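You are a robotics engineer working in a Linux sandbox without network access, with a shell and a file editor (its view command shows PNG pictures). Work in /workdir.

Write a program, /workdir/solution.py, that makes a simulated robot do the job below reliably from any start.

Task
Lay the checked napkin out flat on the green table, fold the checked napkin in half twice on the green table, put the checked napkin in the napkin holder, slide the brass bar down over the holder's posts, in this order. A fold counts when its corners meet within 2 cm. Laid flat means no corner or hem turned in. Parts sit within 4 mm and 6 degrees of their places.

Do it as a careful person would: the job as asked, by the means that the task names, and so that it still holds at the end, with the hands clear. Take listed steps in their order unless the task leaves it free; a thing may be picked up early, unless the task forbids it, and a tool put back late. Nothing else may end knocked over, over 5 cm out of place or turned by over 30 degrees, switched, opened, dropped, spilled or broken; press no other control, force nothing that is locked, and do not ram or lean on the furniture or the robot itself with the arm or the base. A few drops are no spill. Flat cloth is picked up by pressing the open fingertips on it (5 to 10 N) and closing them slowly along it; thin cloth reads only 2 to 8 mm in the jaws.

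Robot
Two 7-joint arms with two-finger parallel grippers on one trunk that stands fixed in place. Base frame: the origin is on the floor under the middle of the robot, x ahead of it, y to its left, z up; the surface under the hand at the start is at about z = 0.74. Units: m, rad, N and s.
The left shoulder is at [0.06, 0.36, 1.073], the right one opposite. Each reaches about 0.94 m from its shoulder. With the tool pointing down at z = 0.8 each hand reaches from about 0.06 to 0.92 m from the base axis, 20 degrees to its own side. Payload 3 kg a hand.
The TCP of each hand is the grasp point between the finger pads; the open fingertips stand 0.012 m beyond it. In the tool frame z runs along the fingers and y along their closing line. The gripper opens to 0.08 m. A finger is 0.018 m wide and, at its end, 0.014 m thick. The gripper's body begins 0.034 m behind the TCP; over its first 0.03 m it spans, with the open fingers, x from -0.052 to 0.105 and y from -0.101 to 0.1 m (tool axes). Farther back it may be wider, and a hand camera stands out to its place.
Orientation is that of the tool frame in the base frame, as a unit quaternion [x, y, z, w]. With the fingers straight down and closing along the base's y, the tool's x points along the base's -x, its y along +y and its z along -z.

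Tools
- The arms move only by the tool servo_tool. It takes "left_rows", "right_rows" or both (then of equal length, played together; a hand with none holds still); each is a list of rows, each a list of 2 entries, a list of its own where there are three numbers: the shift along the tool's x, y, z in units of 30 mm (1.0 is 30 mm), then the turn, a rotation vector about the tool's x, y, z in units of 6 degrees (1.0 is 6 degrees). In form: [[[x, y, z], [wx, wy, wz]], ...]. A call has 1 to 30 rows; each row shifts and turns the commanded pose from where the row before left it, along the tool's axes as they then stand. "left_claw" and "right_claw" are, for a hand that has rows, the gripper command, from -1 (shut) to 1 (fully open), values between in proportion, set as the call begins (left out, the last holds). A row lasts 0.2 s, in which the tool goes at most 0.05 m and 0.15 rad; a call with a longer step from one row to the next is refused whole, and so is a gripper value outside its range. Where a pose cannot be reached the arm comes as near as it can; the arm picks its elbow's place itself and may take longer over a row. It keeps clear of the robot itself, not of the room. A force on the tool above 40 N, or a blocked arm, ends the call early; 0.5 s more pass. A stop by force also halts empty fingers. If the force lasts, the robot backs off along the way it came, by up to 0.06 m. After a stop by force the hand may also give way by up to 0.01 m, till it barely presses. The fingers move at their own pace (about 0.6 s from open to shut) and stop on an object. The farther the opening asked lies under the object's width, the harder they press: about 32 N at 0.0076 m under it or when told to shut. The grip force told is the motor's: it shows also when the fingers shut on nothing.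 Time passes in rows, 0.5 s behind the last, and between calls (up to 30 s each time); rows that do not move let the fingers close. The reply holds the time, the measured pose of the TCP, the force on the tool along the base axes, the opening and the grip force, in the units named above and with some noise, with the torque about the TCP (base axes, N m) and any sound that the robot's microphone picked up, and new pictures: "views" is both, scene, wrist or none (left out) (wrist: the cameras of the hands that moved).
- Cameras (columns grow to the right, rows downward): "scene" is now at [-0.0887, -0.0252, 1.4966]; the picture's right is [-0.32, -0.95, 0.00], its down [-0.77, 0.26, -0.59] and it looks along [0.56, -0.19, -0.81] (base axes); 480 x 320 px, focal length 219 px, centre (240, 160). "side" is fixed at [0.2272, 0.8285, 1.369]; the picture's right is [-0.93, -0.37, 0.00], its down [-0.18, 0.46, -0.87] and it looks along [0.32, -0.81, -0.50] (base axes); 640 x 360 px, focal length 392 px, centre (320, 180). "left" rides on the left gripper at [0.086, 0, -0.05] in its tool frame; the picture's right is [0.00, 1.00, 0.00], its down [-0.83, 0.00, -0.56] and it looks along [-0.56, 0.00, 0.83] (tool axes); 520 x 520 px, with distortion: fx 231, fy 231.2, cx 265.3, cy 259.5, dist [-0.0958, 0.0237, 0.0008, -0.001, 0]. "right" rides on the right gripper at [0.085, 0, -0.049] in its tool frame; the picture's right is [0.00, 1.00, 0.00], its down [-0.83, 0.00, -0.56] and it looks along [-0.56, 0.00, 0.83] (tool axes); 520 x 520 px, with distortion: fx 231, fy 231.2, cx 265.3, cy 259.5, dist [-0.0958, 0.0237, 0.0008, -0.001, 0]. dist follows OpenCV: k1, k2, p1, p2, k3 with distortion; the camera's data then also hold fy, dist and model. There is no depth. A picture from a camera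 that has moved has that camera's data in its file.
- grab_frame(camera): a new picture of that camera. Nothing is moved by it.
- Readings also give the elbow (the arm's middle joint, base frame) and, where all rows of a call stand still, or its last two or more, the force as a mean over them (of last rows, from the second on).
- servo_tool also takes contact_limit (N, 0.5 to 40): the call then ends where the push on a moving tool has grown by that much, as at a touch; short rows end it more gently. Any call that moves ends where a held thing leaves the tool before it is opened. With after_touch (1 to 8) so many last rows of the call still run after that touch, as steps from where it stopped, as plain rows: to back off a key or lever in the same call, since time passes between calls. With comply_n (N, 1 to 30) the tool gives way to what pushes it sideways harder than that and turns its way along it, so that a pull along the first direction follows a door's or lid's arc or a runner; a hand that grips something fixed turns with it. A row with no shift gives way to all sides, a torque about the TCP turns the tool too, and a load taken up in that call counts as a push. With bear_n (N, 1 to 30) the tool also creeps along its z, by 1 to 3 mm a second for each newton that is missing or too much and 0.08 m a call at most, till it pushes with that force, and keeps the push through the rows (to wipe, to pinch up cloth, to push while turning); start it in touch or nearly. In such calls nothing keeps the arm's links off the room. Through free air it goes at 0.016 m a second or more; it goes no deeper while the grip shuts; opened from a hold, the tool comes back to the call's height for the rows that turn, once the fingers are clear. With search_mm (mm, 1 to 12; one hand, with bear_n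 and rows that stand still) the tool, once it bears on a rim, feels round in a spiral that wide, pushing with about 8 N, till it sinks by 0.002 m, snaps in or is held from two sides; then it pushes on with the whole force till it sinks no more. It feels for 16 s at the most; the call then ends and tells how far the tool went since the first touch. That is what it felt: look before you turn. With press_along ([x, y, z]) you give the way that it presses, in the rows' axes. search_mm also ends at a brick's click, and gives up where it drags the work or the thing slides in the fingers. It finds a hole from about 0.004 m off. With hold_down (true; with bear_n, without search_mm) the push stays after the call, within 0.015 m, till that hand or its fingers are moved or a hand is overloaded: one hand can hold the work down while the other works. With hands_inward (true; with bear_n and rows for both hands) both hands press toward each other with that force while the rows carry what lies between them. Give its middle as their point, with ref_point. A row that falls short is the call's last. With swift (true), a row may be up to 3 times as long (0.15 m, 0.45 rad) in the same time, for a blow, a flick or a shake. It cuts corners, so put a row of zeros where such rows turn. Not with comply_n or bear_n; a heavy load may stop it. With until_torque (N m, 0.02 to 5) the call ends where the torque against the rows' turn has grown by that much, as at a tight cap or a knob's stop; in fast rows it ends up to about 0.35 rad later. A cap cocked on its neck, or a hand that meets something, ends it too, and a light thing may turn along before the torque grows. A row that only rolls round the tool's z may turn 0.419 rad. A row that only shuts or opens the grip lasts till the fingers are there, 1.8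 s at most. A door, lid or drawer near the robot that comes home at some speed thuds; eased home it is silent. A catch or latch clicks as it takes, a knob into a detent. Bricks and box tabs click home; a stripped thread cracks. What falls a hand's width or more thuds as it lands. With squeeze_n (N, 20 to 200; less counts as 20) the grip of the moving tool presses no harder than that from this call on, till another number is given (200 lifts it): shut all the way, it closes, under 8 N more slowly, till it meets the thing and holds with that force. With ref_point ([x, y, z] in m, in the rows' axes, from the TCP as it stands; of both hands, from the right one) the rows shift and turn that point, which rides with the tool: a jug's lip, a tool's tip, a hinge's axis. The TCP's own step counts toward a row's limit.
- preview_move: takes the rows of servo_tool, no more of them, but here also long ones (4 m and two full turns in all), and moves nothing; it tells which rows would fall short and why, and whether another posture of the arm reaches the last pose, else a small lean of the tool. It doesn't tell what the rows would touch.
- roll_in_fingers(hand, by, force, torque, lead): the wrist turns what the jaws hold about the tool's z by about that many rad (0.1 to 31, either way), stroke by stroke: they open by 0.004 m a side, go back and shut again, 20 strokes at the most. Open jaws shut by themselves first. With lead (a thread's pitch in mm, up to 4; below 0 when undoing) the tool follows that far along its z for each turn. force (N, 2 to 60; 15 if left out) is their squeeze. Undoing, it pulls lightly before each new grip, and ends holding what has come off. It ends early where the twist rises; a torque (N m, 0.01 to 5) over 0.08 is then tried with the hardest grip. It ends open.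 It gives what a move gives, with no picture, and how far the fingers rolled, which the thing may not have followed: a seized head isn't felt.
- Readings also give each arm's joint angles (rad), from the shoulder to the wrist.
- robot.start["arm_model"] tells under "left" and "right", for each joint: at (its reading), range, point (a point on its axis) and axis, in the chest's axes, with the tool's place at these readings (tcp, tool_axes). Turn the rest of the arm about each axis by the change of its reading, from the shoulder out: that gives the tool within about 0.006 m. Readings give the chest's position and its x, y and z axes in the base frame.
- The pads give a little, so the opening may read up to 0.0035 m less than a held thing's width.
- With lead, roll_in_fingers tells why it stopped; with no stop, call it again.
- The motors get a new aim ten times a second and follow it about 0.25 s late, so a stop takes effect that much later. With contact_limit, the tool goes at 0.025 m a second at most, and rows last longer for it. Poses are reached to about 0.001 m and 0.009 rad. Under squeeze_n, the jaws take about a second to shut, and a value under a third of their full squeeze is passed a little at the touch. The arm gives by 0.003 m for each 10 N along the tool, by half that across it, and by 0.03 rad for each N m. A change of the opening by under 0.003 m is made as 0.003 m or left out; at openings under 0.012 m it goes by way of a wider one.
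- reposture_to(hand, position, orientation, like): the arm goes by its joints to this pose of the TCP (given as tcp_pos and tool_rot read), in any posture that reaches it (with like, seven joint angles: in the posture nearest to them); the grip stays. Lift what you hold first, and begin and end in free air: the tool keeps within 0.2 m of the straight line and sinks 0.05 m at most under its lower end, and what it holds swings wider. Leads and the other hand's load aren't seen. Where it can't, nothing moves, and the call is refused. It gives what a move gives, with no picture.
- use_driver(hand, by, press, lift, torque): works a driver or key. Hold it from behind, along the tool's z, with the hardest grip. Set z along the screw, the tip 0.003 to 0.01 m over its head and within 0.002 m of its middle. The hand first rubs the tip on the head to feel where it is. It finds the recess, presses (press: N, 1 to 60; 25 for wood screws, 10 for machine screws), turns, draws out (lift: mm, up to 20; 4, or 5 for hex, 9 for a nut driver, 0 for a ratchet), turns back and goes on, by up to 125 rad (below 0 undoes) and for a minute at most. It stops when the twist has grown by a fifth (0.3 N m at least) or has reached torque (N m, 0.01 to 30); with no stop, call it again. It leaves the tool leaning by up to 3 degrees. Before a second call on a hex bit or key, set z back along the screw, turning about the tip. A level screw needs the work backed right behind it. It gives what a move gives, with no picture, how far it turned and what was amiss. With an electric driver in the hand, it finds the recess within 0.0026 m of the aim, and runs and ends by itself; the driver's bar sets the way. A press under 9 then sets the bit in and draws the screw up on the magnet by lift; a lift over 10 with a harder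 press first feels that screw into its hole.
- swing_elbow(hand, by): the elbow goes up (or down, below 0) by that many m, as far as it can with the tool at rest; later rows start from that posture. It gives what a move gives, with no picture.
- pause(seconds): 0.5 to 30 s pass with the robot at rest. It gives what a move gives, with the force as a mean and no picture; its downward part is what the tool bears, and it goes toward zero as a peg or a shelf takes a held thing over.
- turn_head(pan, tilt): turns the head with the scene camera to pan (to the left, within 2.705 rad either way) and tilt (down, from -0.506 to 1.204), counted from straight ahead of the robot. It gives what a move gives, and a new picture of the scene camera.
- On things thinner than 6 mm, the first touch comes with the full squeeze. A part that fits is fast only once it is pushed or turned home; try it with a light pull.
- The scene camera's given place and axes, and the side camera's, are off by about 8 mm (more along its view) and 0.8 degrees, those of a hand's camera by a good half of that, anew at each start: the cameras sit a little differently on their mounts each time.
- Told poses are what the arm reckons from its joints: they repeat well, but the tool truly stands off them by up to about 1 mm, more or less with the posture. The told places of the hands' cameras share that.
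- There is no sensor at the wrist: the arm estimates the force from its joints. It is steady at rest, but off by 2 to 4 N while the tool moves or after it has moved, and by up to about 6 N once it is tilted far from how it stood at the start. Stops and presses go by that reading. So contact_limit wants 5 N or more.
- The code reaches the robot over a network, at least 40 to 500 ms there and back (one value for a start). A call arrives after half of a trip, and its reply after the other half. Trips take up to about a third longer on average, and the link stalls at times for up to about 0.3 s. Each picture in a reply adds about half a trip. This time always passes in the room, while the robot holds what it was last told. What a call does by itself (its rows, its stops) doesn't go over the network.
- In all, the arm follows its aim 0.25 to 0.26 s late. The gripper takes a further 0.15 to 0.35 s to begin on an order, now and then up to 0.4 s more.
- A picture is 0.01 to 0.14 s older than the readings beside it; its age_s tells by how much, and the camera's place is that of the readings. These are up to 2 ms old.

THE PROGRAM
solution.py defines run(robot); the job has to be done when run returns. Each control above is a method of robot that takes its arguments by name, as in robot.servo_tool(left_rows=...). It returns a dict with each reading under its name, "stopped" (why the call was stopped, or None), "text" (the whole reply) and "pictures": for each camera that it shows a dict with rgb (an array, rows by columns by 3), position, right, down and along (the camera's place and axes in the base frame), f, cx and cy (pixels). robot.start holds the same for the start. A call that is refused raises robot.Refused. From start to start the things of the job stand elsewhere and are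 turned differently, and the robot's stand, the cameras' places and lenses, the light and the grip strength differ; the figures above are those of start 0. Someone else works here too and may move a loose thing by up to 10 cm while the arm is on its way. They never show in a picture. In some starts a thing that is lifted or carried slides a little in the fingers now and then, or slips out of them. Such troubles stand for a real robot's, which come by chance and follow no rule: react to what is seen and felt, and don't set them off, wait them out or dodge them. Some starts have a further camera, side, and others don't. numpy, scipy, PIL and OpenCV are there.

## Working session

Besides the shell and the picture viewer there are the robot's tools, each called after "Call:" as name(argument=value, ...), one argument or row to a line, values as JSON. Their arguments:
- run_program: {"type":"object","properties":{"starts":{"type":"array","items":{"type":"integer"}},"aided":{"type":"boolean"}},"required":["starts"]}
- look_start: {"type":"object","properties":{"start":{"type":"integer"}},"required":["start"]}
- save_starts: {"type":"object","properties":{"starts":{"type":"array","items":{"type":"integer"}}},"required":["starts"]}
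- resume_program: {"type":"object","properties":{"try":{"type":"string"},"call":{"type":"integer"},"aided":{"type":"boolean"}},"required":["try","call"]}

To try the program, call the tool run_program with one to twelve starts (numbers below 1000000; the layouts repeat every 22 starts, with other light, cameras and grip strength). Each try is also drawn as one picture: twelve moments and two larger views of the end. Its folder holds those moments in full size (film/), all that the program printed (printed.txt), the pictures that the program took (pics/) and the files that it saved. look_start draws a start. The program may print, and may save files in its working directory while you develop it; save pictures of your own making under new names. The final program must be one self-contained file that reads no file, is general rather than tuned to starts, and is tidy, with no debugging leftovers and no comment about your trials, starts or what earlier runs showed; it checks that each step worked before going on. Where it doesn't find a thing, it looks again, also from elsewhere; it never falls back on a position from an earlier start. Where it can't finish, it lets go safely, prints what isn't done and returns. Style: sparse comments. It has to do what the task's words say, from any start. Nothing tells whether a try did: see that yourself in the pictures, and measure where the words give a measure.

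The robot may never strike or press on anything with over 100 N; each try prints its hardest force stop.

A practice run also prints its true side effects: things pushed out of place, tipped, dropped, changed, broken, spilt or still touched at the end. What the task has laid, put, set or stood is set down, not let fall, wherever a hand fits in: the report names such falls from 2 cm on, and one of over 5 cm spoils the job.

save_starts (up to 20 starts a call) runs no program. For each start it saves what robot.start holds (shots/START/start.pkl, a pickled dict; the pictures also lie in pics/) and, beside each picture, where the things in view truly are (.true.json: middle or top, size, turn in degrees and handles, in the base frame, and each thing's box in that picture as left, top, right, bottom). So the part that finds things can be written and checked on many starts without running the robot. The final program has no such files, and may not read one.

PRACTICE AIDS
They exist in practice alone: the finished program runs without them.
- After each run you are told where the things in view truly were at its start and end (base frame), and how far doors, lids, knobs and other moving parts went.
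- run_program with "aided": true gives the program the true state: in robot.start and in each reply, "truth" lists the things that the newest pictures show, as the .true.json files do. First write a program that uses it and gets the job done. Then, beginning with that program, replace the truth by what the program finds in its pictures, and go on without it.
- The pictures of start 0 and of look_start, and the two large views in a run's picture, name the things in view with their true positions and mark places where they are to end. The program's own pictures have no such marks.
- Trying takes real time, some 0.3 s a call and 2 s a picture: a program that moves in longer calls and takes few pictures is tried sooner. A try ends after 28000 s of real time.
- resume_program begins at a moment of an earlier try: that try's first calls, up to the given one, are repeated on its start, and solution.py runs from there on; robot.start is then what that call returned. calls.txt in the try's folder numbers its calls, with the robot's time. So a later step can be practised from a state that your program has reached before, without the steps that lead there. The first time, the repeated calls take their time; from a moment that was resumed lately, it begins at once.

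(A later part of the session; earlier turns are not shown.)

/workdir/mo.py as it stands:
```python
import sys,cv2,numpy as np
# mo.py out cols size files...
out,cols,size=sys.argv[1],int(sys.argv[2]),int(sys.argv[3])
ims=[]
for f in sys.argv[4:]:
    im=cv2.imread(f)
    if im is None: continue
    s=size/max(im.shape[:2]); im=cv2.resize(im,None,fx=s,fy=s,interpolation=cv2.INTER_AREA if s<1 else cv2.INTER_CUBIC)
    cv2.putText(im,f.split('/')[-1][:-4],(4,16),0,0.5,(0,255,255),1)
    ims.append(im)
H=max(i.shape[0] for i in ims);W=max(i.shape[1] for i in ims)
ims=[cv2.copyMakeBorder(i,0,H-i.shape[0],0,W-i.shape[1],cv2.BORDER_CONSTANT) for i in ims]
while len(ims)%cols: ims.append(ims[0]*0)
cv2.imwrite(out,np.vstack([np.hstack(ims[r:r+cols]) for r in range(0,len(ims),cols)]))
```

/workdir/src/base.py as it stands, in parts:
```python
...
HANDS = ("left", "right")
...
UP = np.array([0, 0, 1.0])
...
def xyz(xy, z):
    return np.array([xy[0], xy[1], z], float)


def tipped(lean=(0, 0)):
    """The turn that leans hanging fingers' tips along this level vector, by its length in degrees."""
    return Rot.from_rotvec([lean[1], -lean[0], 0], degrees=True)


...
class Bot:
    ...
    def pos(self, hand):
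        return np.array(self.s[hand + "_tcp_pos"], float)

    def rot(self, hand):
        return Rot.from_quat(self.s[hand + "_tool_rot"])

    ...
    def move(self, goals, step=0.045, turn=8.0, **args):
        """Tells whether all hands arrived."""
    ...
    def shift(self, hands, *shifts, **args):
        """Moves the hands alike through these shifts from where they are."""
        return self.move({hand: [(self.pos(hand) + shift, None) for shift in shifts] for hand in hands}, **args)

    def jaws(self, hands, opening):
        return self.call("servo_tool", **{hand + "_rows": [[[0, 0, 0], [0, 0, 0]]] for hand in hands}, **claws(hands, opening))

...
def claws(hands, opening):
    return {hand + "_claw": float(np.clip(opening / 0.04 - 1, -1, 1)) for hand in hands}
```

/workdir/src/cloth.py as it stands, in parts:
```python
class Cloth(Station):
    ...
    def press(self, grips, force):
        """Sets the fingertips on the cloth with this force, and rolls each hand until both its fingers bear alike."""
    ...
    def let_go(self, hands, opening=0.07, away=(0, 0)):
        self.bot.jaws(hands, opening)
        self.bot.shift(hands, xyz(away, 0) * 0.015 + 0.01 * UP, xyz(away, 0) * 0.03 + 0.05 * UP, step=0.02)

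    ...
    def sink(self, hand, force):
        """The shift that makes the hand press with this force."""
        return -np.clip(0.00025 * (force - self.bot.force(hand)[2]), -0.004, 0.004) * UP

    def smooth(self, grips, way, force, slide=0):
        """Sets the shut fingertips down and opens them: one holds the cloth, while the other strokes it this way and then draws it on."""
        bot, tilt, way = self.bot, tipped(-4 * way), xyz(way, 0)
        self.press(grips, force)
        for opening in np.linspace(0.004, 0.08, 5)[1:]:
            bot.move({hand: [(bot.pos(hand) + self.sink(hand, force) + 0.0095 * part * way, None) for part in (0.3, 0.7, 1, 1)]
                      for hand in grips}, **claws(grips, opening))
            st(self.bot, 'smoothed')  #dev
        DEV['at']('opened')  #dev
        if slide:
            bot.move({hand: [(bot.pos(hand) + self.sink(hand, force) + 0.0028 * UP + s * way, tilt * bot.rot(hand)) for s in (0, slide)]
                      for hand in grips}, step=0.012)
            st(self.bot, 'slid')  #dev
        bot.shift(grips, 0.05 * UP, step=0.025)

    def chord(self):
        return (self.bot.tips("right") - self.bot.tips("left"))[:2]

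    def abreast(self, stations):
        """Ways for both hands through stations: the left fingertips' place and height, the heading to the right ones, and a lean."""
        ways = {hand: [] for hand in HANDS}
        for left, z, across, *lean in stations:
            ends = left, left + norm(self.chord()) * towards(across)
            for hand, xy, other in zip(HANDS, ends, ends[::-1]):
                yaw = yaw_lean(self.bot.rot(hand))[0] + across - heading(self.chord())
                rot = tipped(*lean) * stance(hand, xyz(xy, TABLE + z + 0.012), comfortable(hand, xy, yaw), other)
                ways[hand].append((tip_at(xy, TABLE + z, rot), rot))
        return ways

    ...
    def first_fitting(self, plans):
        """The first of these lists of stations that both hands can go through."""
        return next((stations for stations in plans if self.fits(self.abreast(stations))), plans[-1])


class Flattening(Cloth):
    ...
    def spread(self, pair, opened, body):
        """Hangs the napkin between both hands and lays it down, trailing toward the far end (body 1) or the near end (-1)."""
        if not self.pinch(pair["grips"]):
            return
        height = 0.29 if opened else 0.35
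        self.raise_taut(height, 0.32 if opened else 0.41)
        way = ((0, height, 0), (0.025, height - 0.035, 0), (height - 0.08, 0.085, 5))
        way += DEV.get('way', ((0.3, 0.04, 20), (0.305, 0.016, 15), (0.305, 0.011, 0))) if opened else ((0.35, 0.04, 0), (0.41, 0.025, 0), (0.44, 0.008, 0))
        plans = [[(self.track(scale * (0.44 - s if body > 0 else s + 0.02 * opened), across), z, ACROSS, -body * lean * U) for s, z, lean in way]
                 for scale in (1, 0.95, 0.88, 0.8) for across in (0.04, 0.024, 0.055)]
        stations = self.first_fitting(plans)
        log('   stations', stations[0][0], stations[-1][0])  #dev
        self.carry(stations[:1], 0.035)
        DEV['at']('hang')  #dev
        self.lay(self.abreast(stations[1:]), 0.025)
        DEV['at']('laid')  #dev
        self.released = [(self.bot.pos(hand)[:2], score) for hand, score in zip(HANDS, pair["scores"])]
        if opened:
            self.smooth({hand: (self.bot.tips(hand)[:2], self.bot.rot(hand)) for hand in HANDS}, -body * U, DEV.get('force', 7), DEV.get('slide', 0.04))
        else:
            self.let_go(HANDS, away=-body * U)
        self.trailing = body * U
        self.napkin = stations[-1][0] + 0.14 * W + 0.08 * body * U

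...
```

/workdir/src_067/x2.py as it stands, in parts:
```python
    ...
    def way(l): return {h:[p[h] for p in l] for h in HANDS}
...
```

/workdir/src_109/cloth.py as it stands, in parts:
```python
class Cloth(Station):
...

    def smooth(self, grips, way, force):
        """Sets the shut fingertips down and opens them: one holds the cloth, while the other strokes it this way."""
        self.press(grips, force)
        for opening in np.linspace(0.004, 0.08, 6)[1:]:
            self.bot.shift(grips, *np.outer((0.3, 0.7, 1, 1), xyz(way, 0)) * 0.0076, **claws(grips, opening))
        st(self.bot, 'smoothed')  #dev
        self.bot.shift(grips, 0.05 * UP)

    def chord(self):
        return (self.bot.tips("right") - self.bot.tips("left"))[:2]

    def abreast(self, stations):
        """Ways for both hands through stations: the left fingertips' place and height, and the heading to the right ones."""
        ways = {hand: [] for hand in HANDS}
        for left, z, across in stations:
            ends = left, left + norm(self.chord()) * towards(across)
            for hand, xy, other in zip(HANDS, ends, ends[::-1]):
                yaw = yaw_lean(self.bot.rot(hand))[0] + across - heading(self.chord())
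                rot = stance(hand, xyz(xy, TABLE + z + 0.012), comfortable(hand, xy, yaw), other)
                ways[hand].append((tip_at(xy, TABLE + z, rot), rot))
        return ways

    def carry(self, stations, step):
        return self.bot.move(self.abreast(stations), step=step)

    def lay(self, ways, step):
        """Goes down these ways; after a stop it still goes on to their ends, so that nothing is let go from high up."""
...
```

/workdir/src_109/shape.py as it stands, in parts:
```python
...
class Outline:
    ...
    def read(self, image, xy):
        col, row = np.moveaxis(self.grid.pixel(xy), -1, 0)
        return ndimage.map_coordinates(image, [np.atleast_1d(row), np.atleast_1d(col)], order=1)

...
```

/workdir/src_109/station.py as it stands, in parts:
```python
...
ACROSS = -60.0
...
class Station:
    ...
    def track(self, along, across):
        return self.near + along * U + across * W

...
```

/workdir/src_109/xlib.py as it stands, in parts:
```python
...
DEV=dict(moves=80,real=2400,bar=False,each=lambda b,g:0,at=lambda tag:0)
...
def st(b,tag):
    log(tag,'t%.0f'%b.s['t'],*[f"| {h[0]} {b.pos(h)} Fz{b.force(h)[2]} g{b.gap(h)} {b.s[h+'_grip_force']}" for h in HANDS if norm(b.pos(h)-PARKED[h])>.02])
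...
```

View /workdir/v/a.png

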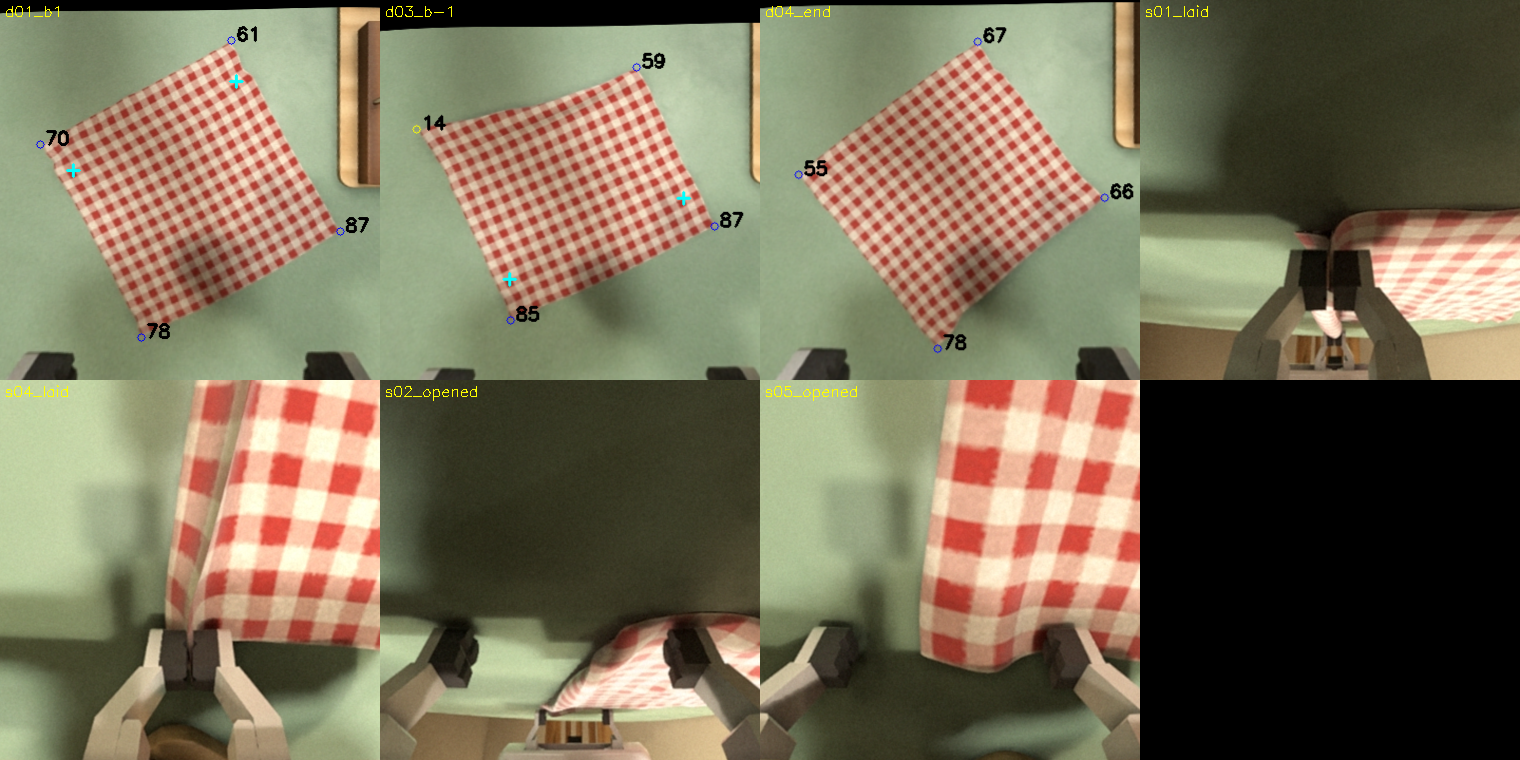

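```bash
cd /workdir; python3 - <<'E'
def sub(f,a,b):
    s=open(f).read(); assert a in s,(f,a); open(f,'w').write(s.replace(a,b,1))
f='src/cloth.py'
s=open(f).read()
a=s.index('    def smooth('); b=s.index('    def chord(')
s=s[:a]+'''    def smooth(self, grips, way, force):
        """Sets the shut fingertips down and opens them: one holds the cloth, while the other strokes it this way."""
        bot = self.bot
        self.press(grips, force)
        for opening in np.linspace(0.004, 0.08, 5)[1:]:
            bot.move({hand: [(bot.pos(hand) + self.sink(hand, force) + xyz(0.0095 * part * way, 0), None) for part in (0.3, 0.7, 1, 1)]
                      for hand in grips}, **claws(grips, opening))
        st(self.bot, 'smoothed')  #dev
        bot.shift(grips, 0.05 * UP)

    def draw_on(self, way):
        """Pins the hem under the leading fingers, lets the rest go and draws it on, so that no slack is left."""
        bot = self.bot
        bot.move({hand: (bot.pos(hand) - 0.006 * UP, tipped(-4 * way) * bot.rot(hand)) for hand in HANDS}, step=0.003)
        for _ in range(3):
            bot.move({hand: (bot.pos(hand) + self.sink(hand, 6), None) for hand in HANDS})
        st(self.bot, 'pinned')  #dev
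        bot.jaws(HANDS, 0.06)
        st(self.bot, 'opened')  #dev
        DEV['at']('opened')  #dev
        for _ in range(2):
            bot.move({hand: (bot.pos(hand) + self.sink(hand, 8) + xyz(0.04 * way, 0), None) for hand in HANDS}, step=0.013)
        st(self.bot, 'slid')  #dev
        bot.shift(HANDS, 0.05 * UP, step=0.025)

'''+s[b:]
s=s.replace("for left, z, across, *lean in stations","for left, z, across in stations").replace("tipped(*lean) * stance","stance").replace("place and height, the heading to the right ones, and a lean.","place and height, and the heading to the right ones.")
a=s.index('        way = ((0, height, 0)'); b=s.index("        stations = self.first_fitting(plans)")
s=s[:a]+'''        way = ((0, height), (0.025, height - 0.035), (height - 0.08, 0.085))
        way += DEV.get('way', ((0.31, 0.05), (0.29, 0.011))) if opened else ((0.35, 0.04), (0.41, 0.025), (0.44, 0.008))
        plans = [[(self.track(scale * (0.44 - s if body > 0 else s + 0.01), across), z, ACROSS) for s, z in way]
                 for scale in (1, 0.95, 0.88, 0.8) for across in (0.04, 0.024, 0.055)]
'''+s[b:]
a=s.index('            self.smooth({hand: (self.bot.tips'); b=s.index("        else:\n            self.let_go(HANDS, away=-body")
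s=s[:a]+'            self.draw_on(-body * U)\n'+s[b:]
open(f,'w').write(s)
E
python3 mk.py x2 guard; sh q.sh 'sp(j,1,-1)'
```

```text
(no output)
```

Call:
resume_program(
  try="024_start2",
  call=215,
  aided=true,
)

```text
start 2: the program ran to its end; ended at 525 s after 31 calls; force stops 0; side effects: none; picture: runs/114_start2/film.png
truly, at the start (base frame, m): checked napkin middle [0.547, -0.731, 0.76], its own corners [[0.65, -0.701, 0.741], [0.567, -0.777, 0.741], [0.573, -0.781, 0.778], [0.492, -0.62, 0.741]], 26% lying open; green table top [0.596, -0.3, 0.74], turned -90.0 degrees; napkin holder top [0.442, -0.02, 0.756], turned -90.0 degrees; brass bar middle [0.277, -0.02, 0.757], turned -90.0 degrees; napkin holder middle [0.442, -0.02, 0.784], turned -90.0 degrees; slim maple board middle [0.405, -0.02, 0.745], turned -90.0 degrees
truly, at the end (base frame, m): checked napkin middle [0.568, -0.4, 0.743], its own corners [[0.587, -0.175, 0.741], [0.425, -0.336, 0.741], [0.536, -0.601, 0.741], [0.782, -0.446, 0.752]], 78% lying open; green table top [0.596, -0.3, 0.74], turned -90.0 degrees; napkin holder top [0.442, -0.02, 0.756], turned -90.0 degrees; brass bar middle [0.277, -0.02, 0.757], turned -90.0 degrees; napkin holder middle [0.442, -0.02, 0.784], turned -90.0 degrees
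CRASH
```

```bash
cd /workdir; grep -E "K call|flat|!!|slid|CRASH|pinned|opened|PREV|station|lift" runs/114*/log.txt | cut -c1-200; python3 mo.py v/a.png 4 380 runs/114*/d*_b*.png runs/114*/d*end.png runs/114*/s*laid.png runs/114*/s*opened.png
```

```text
     K call 2 real 3 [[0.625, -0.166, 0.741], [0.342, -0.332, 0.741], [0.496, -0.612, 0.741], [0.778, -0.461, 0.752]] 0.98 top 0.752
flat? [0.325 0.319 0.321 0.334] [0.458 0.46 ] 1.014 [4.673 4.842 1.894 3.213] [28.011 28.282 28.179 28.364]
lift t495 | l [ 0.4   -0.318  0.78 ] Fz2.4 g0.0024 9.1 | r [ 0.535 -0.568  0.781] Fz1.9 g0.0024 5.5
   stations [ 0.694 -0.166] [ 0.443 -0.311]
pinned t512 | l [ 0.443 -0.308  0.767] Fz7.8 g0.0024 9.3 | r [ 0.603 -0.59   0.757] Fz3.5 g0.0024 5.2
opened t514 | l [ 0.442 -0.309  0.767] Fz3.3 g0.0602 0.1 | r [ 0.604 -0.59   0.757] Fz2.7 g0.0592 0.2
slid t518 | l [ 0.373 -0.347  0.76 ] Fz2.7 g0.0602 0.1 | r [ 0.534 -0.629  0.757] Fz6.7 g0.0588 0.2
     K call 29 real 86 [[0.587, -0.175, 0.741], [0.425, -0.336, 0.741], [0.536, -0.601, 0.741], [0.782, -0.446, 0.752]] 0.78 top 0.769
CRASH Traceback (most recent call last):
[ WARN:0@0.010] global loadsave.cpp:275 findDecoder imread_('runs/114*/d*end.png'): can't open/read file: check file path/integrity
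```

View /workdir/v/a.png

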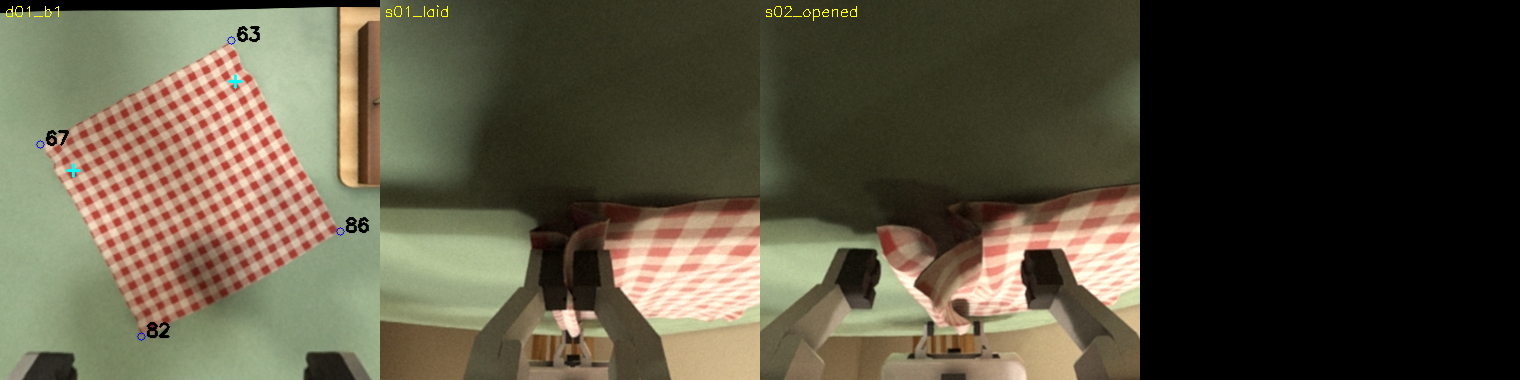

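```bash
cd /workdir; ls; wc -l src/*; cat mk.py; cat q.sh; cat last.sh
```

```text
__pycache__
bs.sh
dev.py
ed.py
fake.py
feat.pkl
last.sh
lastn.sh
lk.py
locks
lv.py
mk.py
mk.sh
mo.py
mont.py
mounts44.npy
old
pics
pin.py
q.sh
queue.txt
rep.sh
runs
sel.py
seq.py
sheet.py
shots
solution.py
src
src_011
src_016
src_021
src_044
src_051
src_067
src_089
src_090
src_109
start0
sum.py
surv.pkl
t1.py
t10.py
t11.py
t12.py
t13.py
t14.py
t15.py
t16.py
t2.py
t3.py
t4.py
t5.py
t6.py
t7.py
t8.py
t9.py
v
  174 src/base.py
  335 src/cloth.py
    5 src/guard.py
   31 src/hands.py
  283 src/job.py
  127 src/parts.py
  121 src/shape.py
  155 src/station.py
  113 src/vis.py
    3 src/x1.py
   65 src/x2.py
   20 src/xgrip.py
   52 src/xlib.py
   45 src/xpinch.py
 1529 total
# mk.py [final | key=value ...]
import sys,re,py_compile
final=sys.argv[1:]==['final']
parts=['base','vis','shape','hands','parts']+([] if final else ['xlib'])+['station','cloth','job']
out=[]
for p in parts:
    for l in open(f'/workdir/src/{p}.py'):
        if final and '#dev=' in l: l=re.match(' *',l).group()+l.split('#dev=')[1]
        elif final and '#dev' in l: continue
        out.append(l)
s=''.join(out)
if not final:
    for a in sys.argv[1:]:
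        if '=' in a: s+='DEV.update(%s)\n'%a
        else: s+=open(f'/workdir/src/{a}.py').read()
open('/workdir/solution.py','w').write(s); py_compile.compile('/workdir/solution.py',doraise=True)
# q.sh 'variant' ...
rm -rf /workdir/locks; mkdir /workdir/locks; printf '%s\n' "$@" > /workdir/queue.txt
# last.sh cols size runs...
c=$1; z=$2; shift; shift; f=""
for r in "$@"; do grep -h -E "VARIANT|AT |GAPS|end |!!|MISS|CRASH|Error|folded\?" /workdir/runs/${r}*/log.txt | cut -c1-200; f="$f $(ls /workdir/runs/${r}*/s*.png | grep -v -E "_($SKIP).png" | tr '\n' ' ')"; done
python3 /workdir/mo.py /workdir/v/a.png $c $z $f; date
```

```bash
cd /workdir; cat src/base.py src/vis.py
```

```text
import itertools

import cv2
import numpy as np
from scipy import ndimage, optimize
from scipy.spatial.transform import Rotation as Rot

TABLE = 0.74
HANDS = ("left", "right")
SHOULDER = {"left": np.array([0.06, 0.36]), "right": np.array([0.06, -0.36])}
SHOULDER_HEIGHT = 1.073
WRIST_MIDDLE = {"left": -45.0, "right": 45.0}
DOWN = Rot.from_quat([0, 1, 0, 0])
UP = np.array([0, 0, 1.0])
X, Y = np.eye(2)


def unit(v):
    return np.asarray(v, float) / max(np.linalg.norm(v), 1e-9)


def norm(v):
    return float(np.linalg.norm(v))


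def heading(v):
    return float(np.degrees(np.arctan2(v[1], v[0])))


def towards(degrees):
    return np.array([np.cos(np.radians(degrees)), np.sin(np.radians(degrees))])


def wrap(degrees, period=360):
    return (degrees + period / 2) % period - period / 2


def left_of(v):
    return np.array([-v[1], v[0]])


def cross(a, b):
    return a[..., 0] * b[..., 1] - a[..., 1] * b[..., 0]


def xyz(xy, z):
    return np.array([xy[0], xy[1], z], float)


def tipped(lean=(0, 0)):
    """The turn that leans hanging fingers' tips along this level vector, by its length in degrees."""
    return Rot.from_rotvec([lean[1], -lean[0], 0], degrees=True)


def tool(yaw=0.0, lean=(0, 0)):
    """Fingers down, turned by yaw and then leant."""
    return tipped(lean) * Rot.from_euler("z", yaw, degrees=True) * DOWN


def yaw_lean(rot):
    z = rot.apply(UP)
    lean = unit(z[:2]) * np.degrees(np.arccos(np.clip(-z[2], -1, 1)))
    upright = tipped(-lean) * rot
    return heading(-upright.apply([1, 0, 0])), lean


def wrist_yaw(hand, xy, yaw):
    """The value of yaw, modulo 360, that lies within the last joint's travel at this place."""
    middle = heading(xy[:2] - SHOULDER[hand]) + WRIST_MIDDLE[hand]
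    return middle + wrap(yaw - middle)


class Bot:
    def __init__(self, robot):
        self.robot = robot
        self.s = dict(robot.start)
        self.mount = {hand: np.zeros(6) for hand in HANDS}

    def call(self, name, **args):
        reply = getattr(self.robot, name)(**args)
        self.s.update(reply)
        return reply

    def pos(self, hand):
        return np.array(self.s[hand + "_tcp_pos"], float)

    def rot(self, hand):
        return Rot.from_quat(self.s[hand + "_tool_rot"])

    def tips(self, hand):
        return self.pos(hand) + self.rot(hand).apply(0.012 * UP)

    def roll(self, hand):
        return self.rot(hand).apply([0, 1, 0])[2]

    def gap(self, hand):
        return self.s[hand + "_finger_gap"]

    def force(self, hand):
        return np.array(self.s[hand + "_contact_force"], float)

    def rows(self, hand, poses, scale=1):
        p, r = self.pos(hand), self.rot(hand)
        rows = []
        for q, s in poses:
            shift, turn = r.inv().apply(q - p), (r.inv() * s).as_rotvec()
            shift *= min(1, 0.0495 * scale / max(norm(shift), 1e-9))
            turn *= min(1, 0.148 * scale / max(norm(turn), 1e-9))
            rows.append([(shift / 0.03).tolist(), (turn / np.radians(6)).tolist()])
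            p, r = p + r.apply(shift), r * Rot.from_rotvec(turn)
        return rows

    def paths(self, goals, step, turn):
        """Poses, equally many for each hand, through its list of (position, rotation), where None keeps what was."""
        legs = {}
        for hand, way in goals.items():
            p, r = self.pos(hand), self.rot(hand)
            legs[hand] = []
            for q, s in way if isinstance(way, list) else [way]:
                q, s = p if q is None else np.array(q, float), r if s is None else s
                (yaw0, lean0), (yaw1, lean1) = yaw_lean(r), yaw_lean(s)
                spin = wrist_yaw(hand, q, yaw1) - wrist_yaw(hand, p, yaw0)
                legs[hand].append((np.r_[p, yaw0, lean0], np.r_[q - p, spin, lean1 - lean0]))
                p, r = q, s
        paths = {hand: [] for hand in goals}
        for leg in zip(*legs.values()):
            n = int(np.ceil(max(max(norm(d[:3]) / step, norm(d[3:]) / turn, 1) for _, d in leg)))
            for hand, (a, d) in zip(goals, leg):
                paths[hand] += [(v[:3], tool(v[3], v[4:])) for v in a + np.outer(np.arange(1, n + 1) / n, d)]
        return paths

    def move(self, goals, step=0.045, turn=8.0, **args):
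        """Tells whether all hands arrived."""
        paths = self.paths(goals, step, turn)
        for i in range(0, max(map(len, paths.values())), 30):
            reply = self.call("servo_tool", **{h + "_rows": self.rows(h, p[i:i + 30]) for h, p in paths.items()}, **args)
            if reply["stopped"] or any(norm(self.pos(h) - p[i:i + 30][-1][0]) > 0.015 for h, p in paths.items()):
                return False
        return True

    def can(self, goals):
        """Tells, without moving, whether all hands would arrive."""
        rows = {hand + "_rows": self.rows(hand, path[:30], 20) for hand, path in self.paths(goals, 0.15, 30).items()}
        try:
            reply = self.robot.preview_move(**rows)
        except self.robot.Refused:
            return False
        if "fall short" in reply["text"]: log('   PREVIEW', reply["text"][:130])  #dev
        return "fall short" not in reply["text"]

    def reposture(self, hand, p, rot):
        """Goes to this pose by the joints, with the elbow up."""
        out, sense = heading(p[:2] - SHOULDER[hand]), 1 if hand == "right" else -1
        like = np.radians([sense * out, 0, 0, 115, 0, 65, sense * (out - wrist_yaw(hand, p, yaw_lean(rot)[0]))])
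        try:
            self.call("reposture_to", hand=hand, position=list(p), orientation=rot.as_quat().tolist(), like=like.tolist())
        except self.robot.Refused:
            return False
        return True

    def shift(self, hands, *shifts, **args):
        """Moves the hands alike through these shifts from where they are."""
        return self.move({hand: [(self.pos(hand) + shift, None) for shift in shifts] for hand in hands}, **args)

    def jaws(self, hands, opening):
        return self.call("servo_tool", **{hand + "_rows": [[[0, 0, 0], [0, 0, 0]]] for hand in hands}, **claws(hands, opening))

    def view(self, hand):
        pic = self.call("grab_frame", camera=hand)["pictures"][hand]
        return View(pic, self.pos(hand), self.rot(hand), self.gap(hand)).adjust(self.mount[hand])


def claws(hands, opening):
    return {hand + "_claw": float(np.clip(opening / 0.04 - 1, -1, 1)) for hand in hands}


class View:
    """A picture with its camera's place; 'blind' marks the pixels that the own gripper hides."""

    def __init__(self, pic, tcp=None, rot=None, gap=0.08):
        self.rgb = np.array(pic["rgb"], np.float32)
        self.told = np.array(pic["position"], float), Rot.from_matrix(np.array([pic["right"], pic["down"], pic["along"]], float).T)
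        self.adjust(np.zeros(6))
        self.K = np.array([[pic["f"], 0, pic["cx"]], [0, pic.get("fy", pic["f"]), pic["cy"]], [0, 0, 1.0]])
        self.dist = np.array(pic.get("dist", np.zeros(5)), float)
        self.blind = np.zeros(self.rgb.shape[:2], np.uint8)
        if tcp is not None:
            g = gap / 2
            parts = [[(x, s * y, z) for x in (-0.016, 0.016) for y, z in shape] for s in (-1, 1) for shape in (
                [(g - 0.008, 0.018), (g + 0.02, 0.018), (g - 0.008, -0.02), (g + 0.028, -0.02)],
                [(g - 0.002, -0.01), (g + 0.026, -0.005), (g + 0.005, -0.05), (g + 0.05, -0.05)])]
            for part in parts:
                uv = self.project(tcp + rot.apply(part))[0]
                cv2.fillConvexPoly(self.blind, cv2.convexHull(uv.round().astype(np.int32)), 1)
            self.blind[int(self.project(tcp + rot.apply([0.02, 0, -0.025]))[0][1]):] = 1
        smooth = cv2.blur(self.rgb, (5, 5))
        green = is_green(smooth) & (self.blind == 0)
        self.table = np.median(smooth[green], axis=0) if green.sum() > 500 else np.array([120.0, 145.0, 112.0])

    def tints(self, rgb):
        """How much redder, bluer and brighter than the table these colours are."""
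        (red, blue), (red0, blue0) = hues(rgb), hues(self.table)
        return red - red0, blue - blue0, rgb[..., 1] / self.table[1]

    def adjust(self, mount):
        """Puts the camera off its told place by a shift and a turn in its own axes."""
        (p, rot), self.adjusted = self.told, mount.any()
        self.p, self.R = p + rot.apply(mount[:3]), (rot * Rot.from_rotvec(mount[3:])).as_matrix()
        return self

    def project(self, points):
        c = (np.asarray(points) - self.p) @ self.R
        z = np.maximum(c[..., 2], 1e-4)
        x, y = c[..., 0] / z, c[..., 1] / z
        r2 = np.minimum(x * x + y * y, 4.0)
        k1, k2, p1, p2, k3 = self.dist
        k = 1 + r2 * (k1 + r2 * (k2 + r2 * k3))
        u = x * k + 2 * p1 * x * y + p2 * (r2 + 2 * x * x)
        v = y * k + 2 * p2 * x * y + p1 * (r2 + 2 * y * y)
        uv = np.stack([self.K[0, 0] * u + self.K[0, 2], self.K[1, 1] * v + self.K[1, 2]], -1)
        return np.clip(uv, -2000, 2000), (c[..., 2] > 0.005) & (r2 < 4.0)

    def sample(self, points):
        uv, ahead = self.project(points)
        uv = uv.astype(np.float32)
        rgb = cv2.remap(self.rgb, uv, None, cv2.INTER_LINEAR)
        blind = cv2.remap(self.blind, uv, None, cv2.INTER_NEAREST, borderMode=cv2.BORDER_CONSTANT, borderValue=1)
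        return rgb, ahead & (blind == 0)


class Grid:
    """A level raster; rows run along x and columns along y."""

    def __init__(self, centre, size, res):
        self.res = res
        self.shape = tuple(int(s / res) for s in np.broadcast_to(size, 2))
        self.origin = np.array(centre[:2], float) - res * (np.array(self.shape) - 1) / 2
        self.xy = self.origin + res * np.stack(np.indices(self.shape), -1)

    def at(self, z):
        return np.dstack([self.xy, np.full(self.shape, z)])

    def world(self, col_row):
        return self.origin + self.res * np.asarray(col_row, float)[..., ::-1]

    def pixel(self, xy):
        return ((np.asarray(xy)[..., :2] - self.origin) / self.res)[..., ::-1]


def disc(radius):
    return cv2.getStructuringElement(cv2.MORPH_ELLIPSE, (2 * int(radius) + 1,) * 2)


def grow(mask, radius):
    return cv2.dilate(mask.astype(np.uint8), disc(radius)) > 0


def shrink(mask, radius):
    return cv2.erode(mask.astype(np.uint8), disc(radius)) > 0


def hues(rgb):
    rgb = np.asarray(rgb, np.float32) + 3
    return np.log(rgb[..., 0] / rgb[..., 1]), np.log(rgb[..., 2] / rgb[..., 1])


def is_green(rgb):
    red, blue = hues(rgb)
    return (red < -0.06) & (blue < -0.02) & (rgb[..., 1] > 30)


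def cloth_mask(view, grid, z):
    """The napkin's silhouette on a level raster, and the cells of the raster that the view covers."""
    rgb, seen = view.sample(grid.at(z))
    red, blue, _ = view.tints(cv2.GaussianBlur(rgb, (0, 0), 0.0008 / grid.res))
    checks = seen & (red > 0.65) & (blue > 0.1 - 0.2 * red) & (rgb[..., 0] > 30)
    checks = grow(shrink(checks, 0.002 / grid.res + 0.5), 0.002 / grid.res + 0.5)
    wood = cv2.blur(blue, (5, 5)) < -0.12 - 0.1 * red
    near = grow(checks, 0.03 / grid.res)
    body = shrink(grow(checks, 0.02 / grid.res), 0.02 / grid.res)
    mask = seen & near & ((red > 0.14) | (body & (rgb[..., 0] > 245))) & (body | ~wood)
    mask = shrink(grow(shrink(mask, 1), 4), 3)
    labels, n = ndimage.label(mask)
    if not (checks & mask).any():
        return np.zeros_like(mask), seen
    best = np.argmax(np.bincount(labels[checks & mask]))
    return ndimage.binary_fill_holes(labels == best), seen
```

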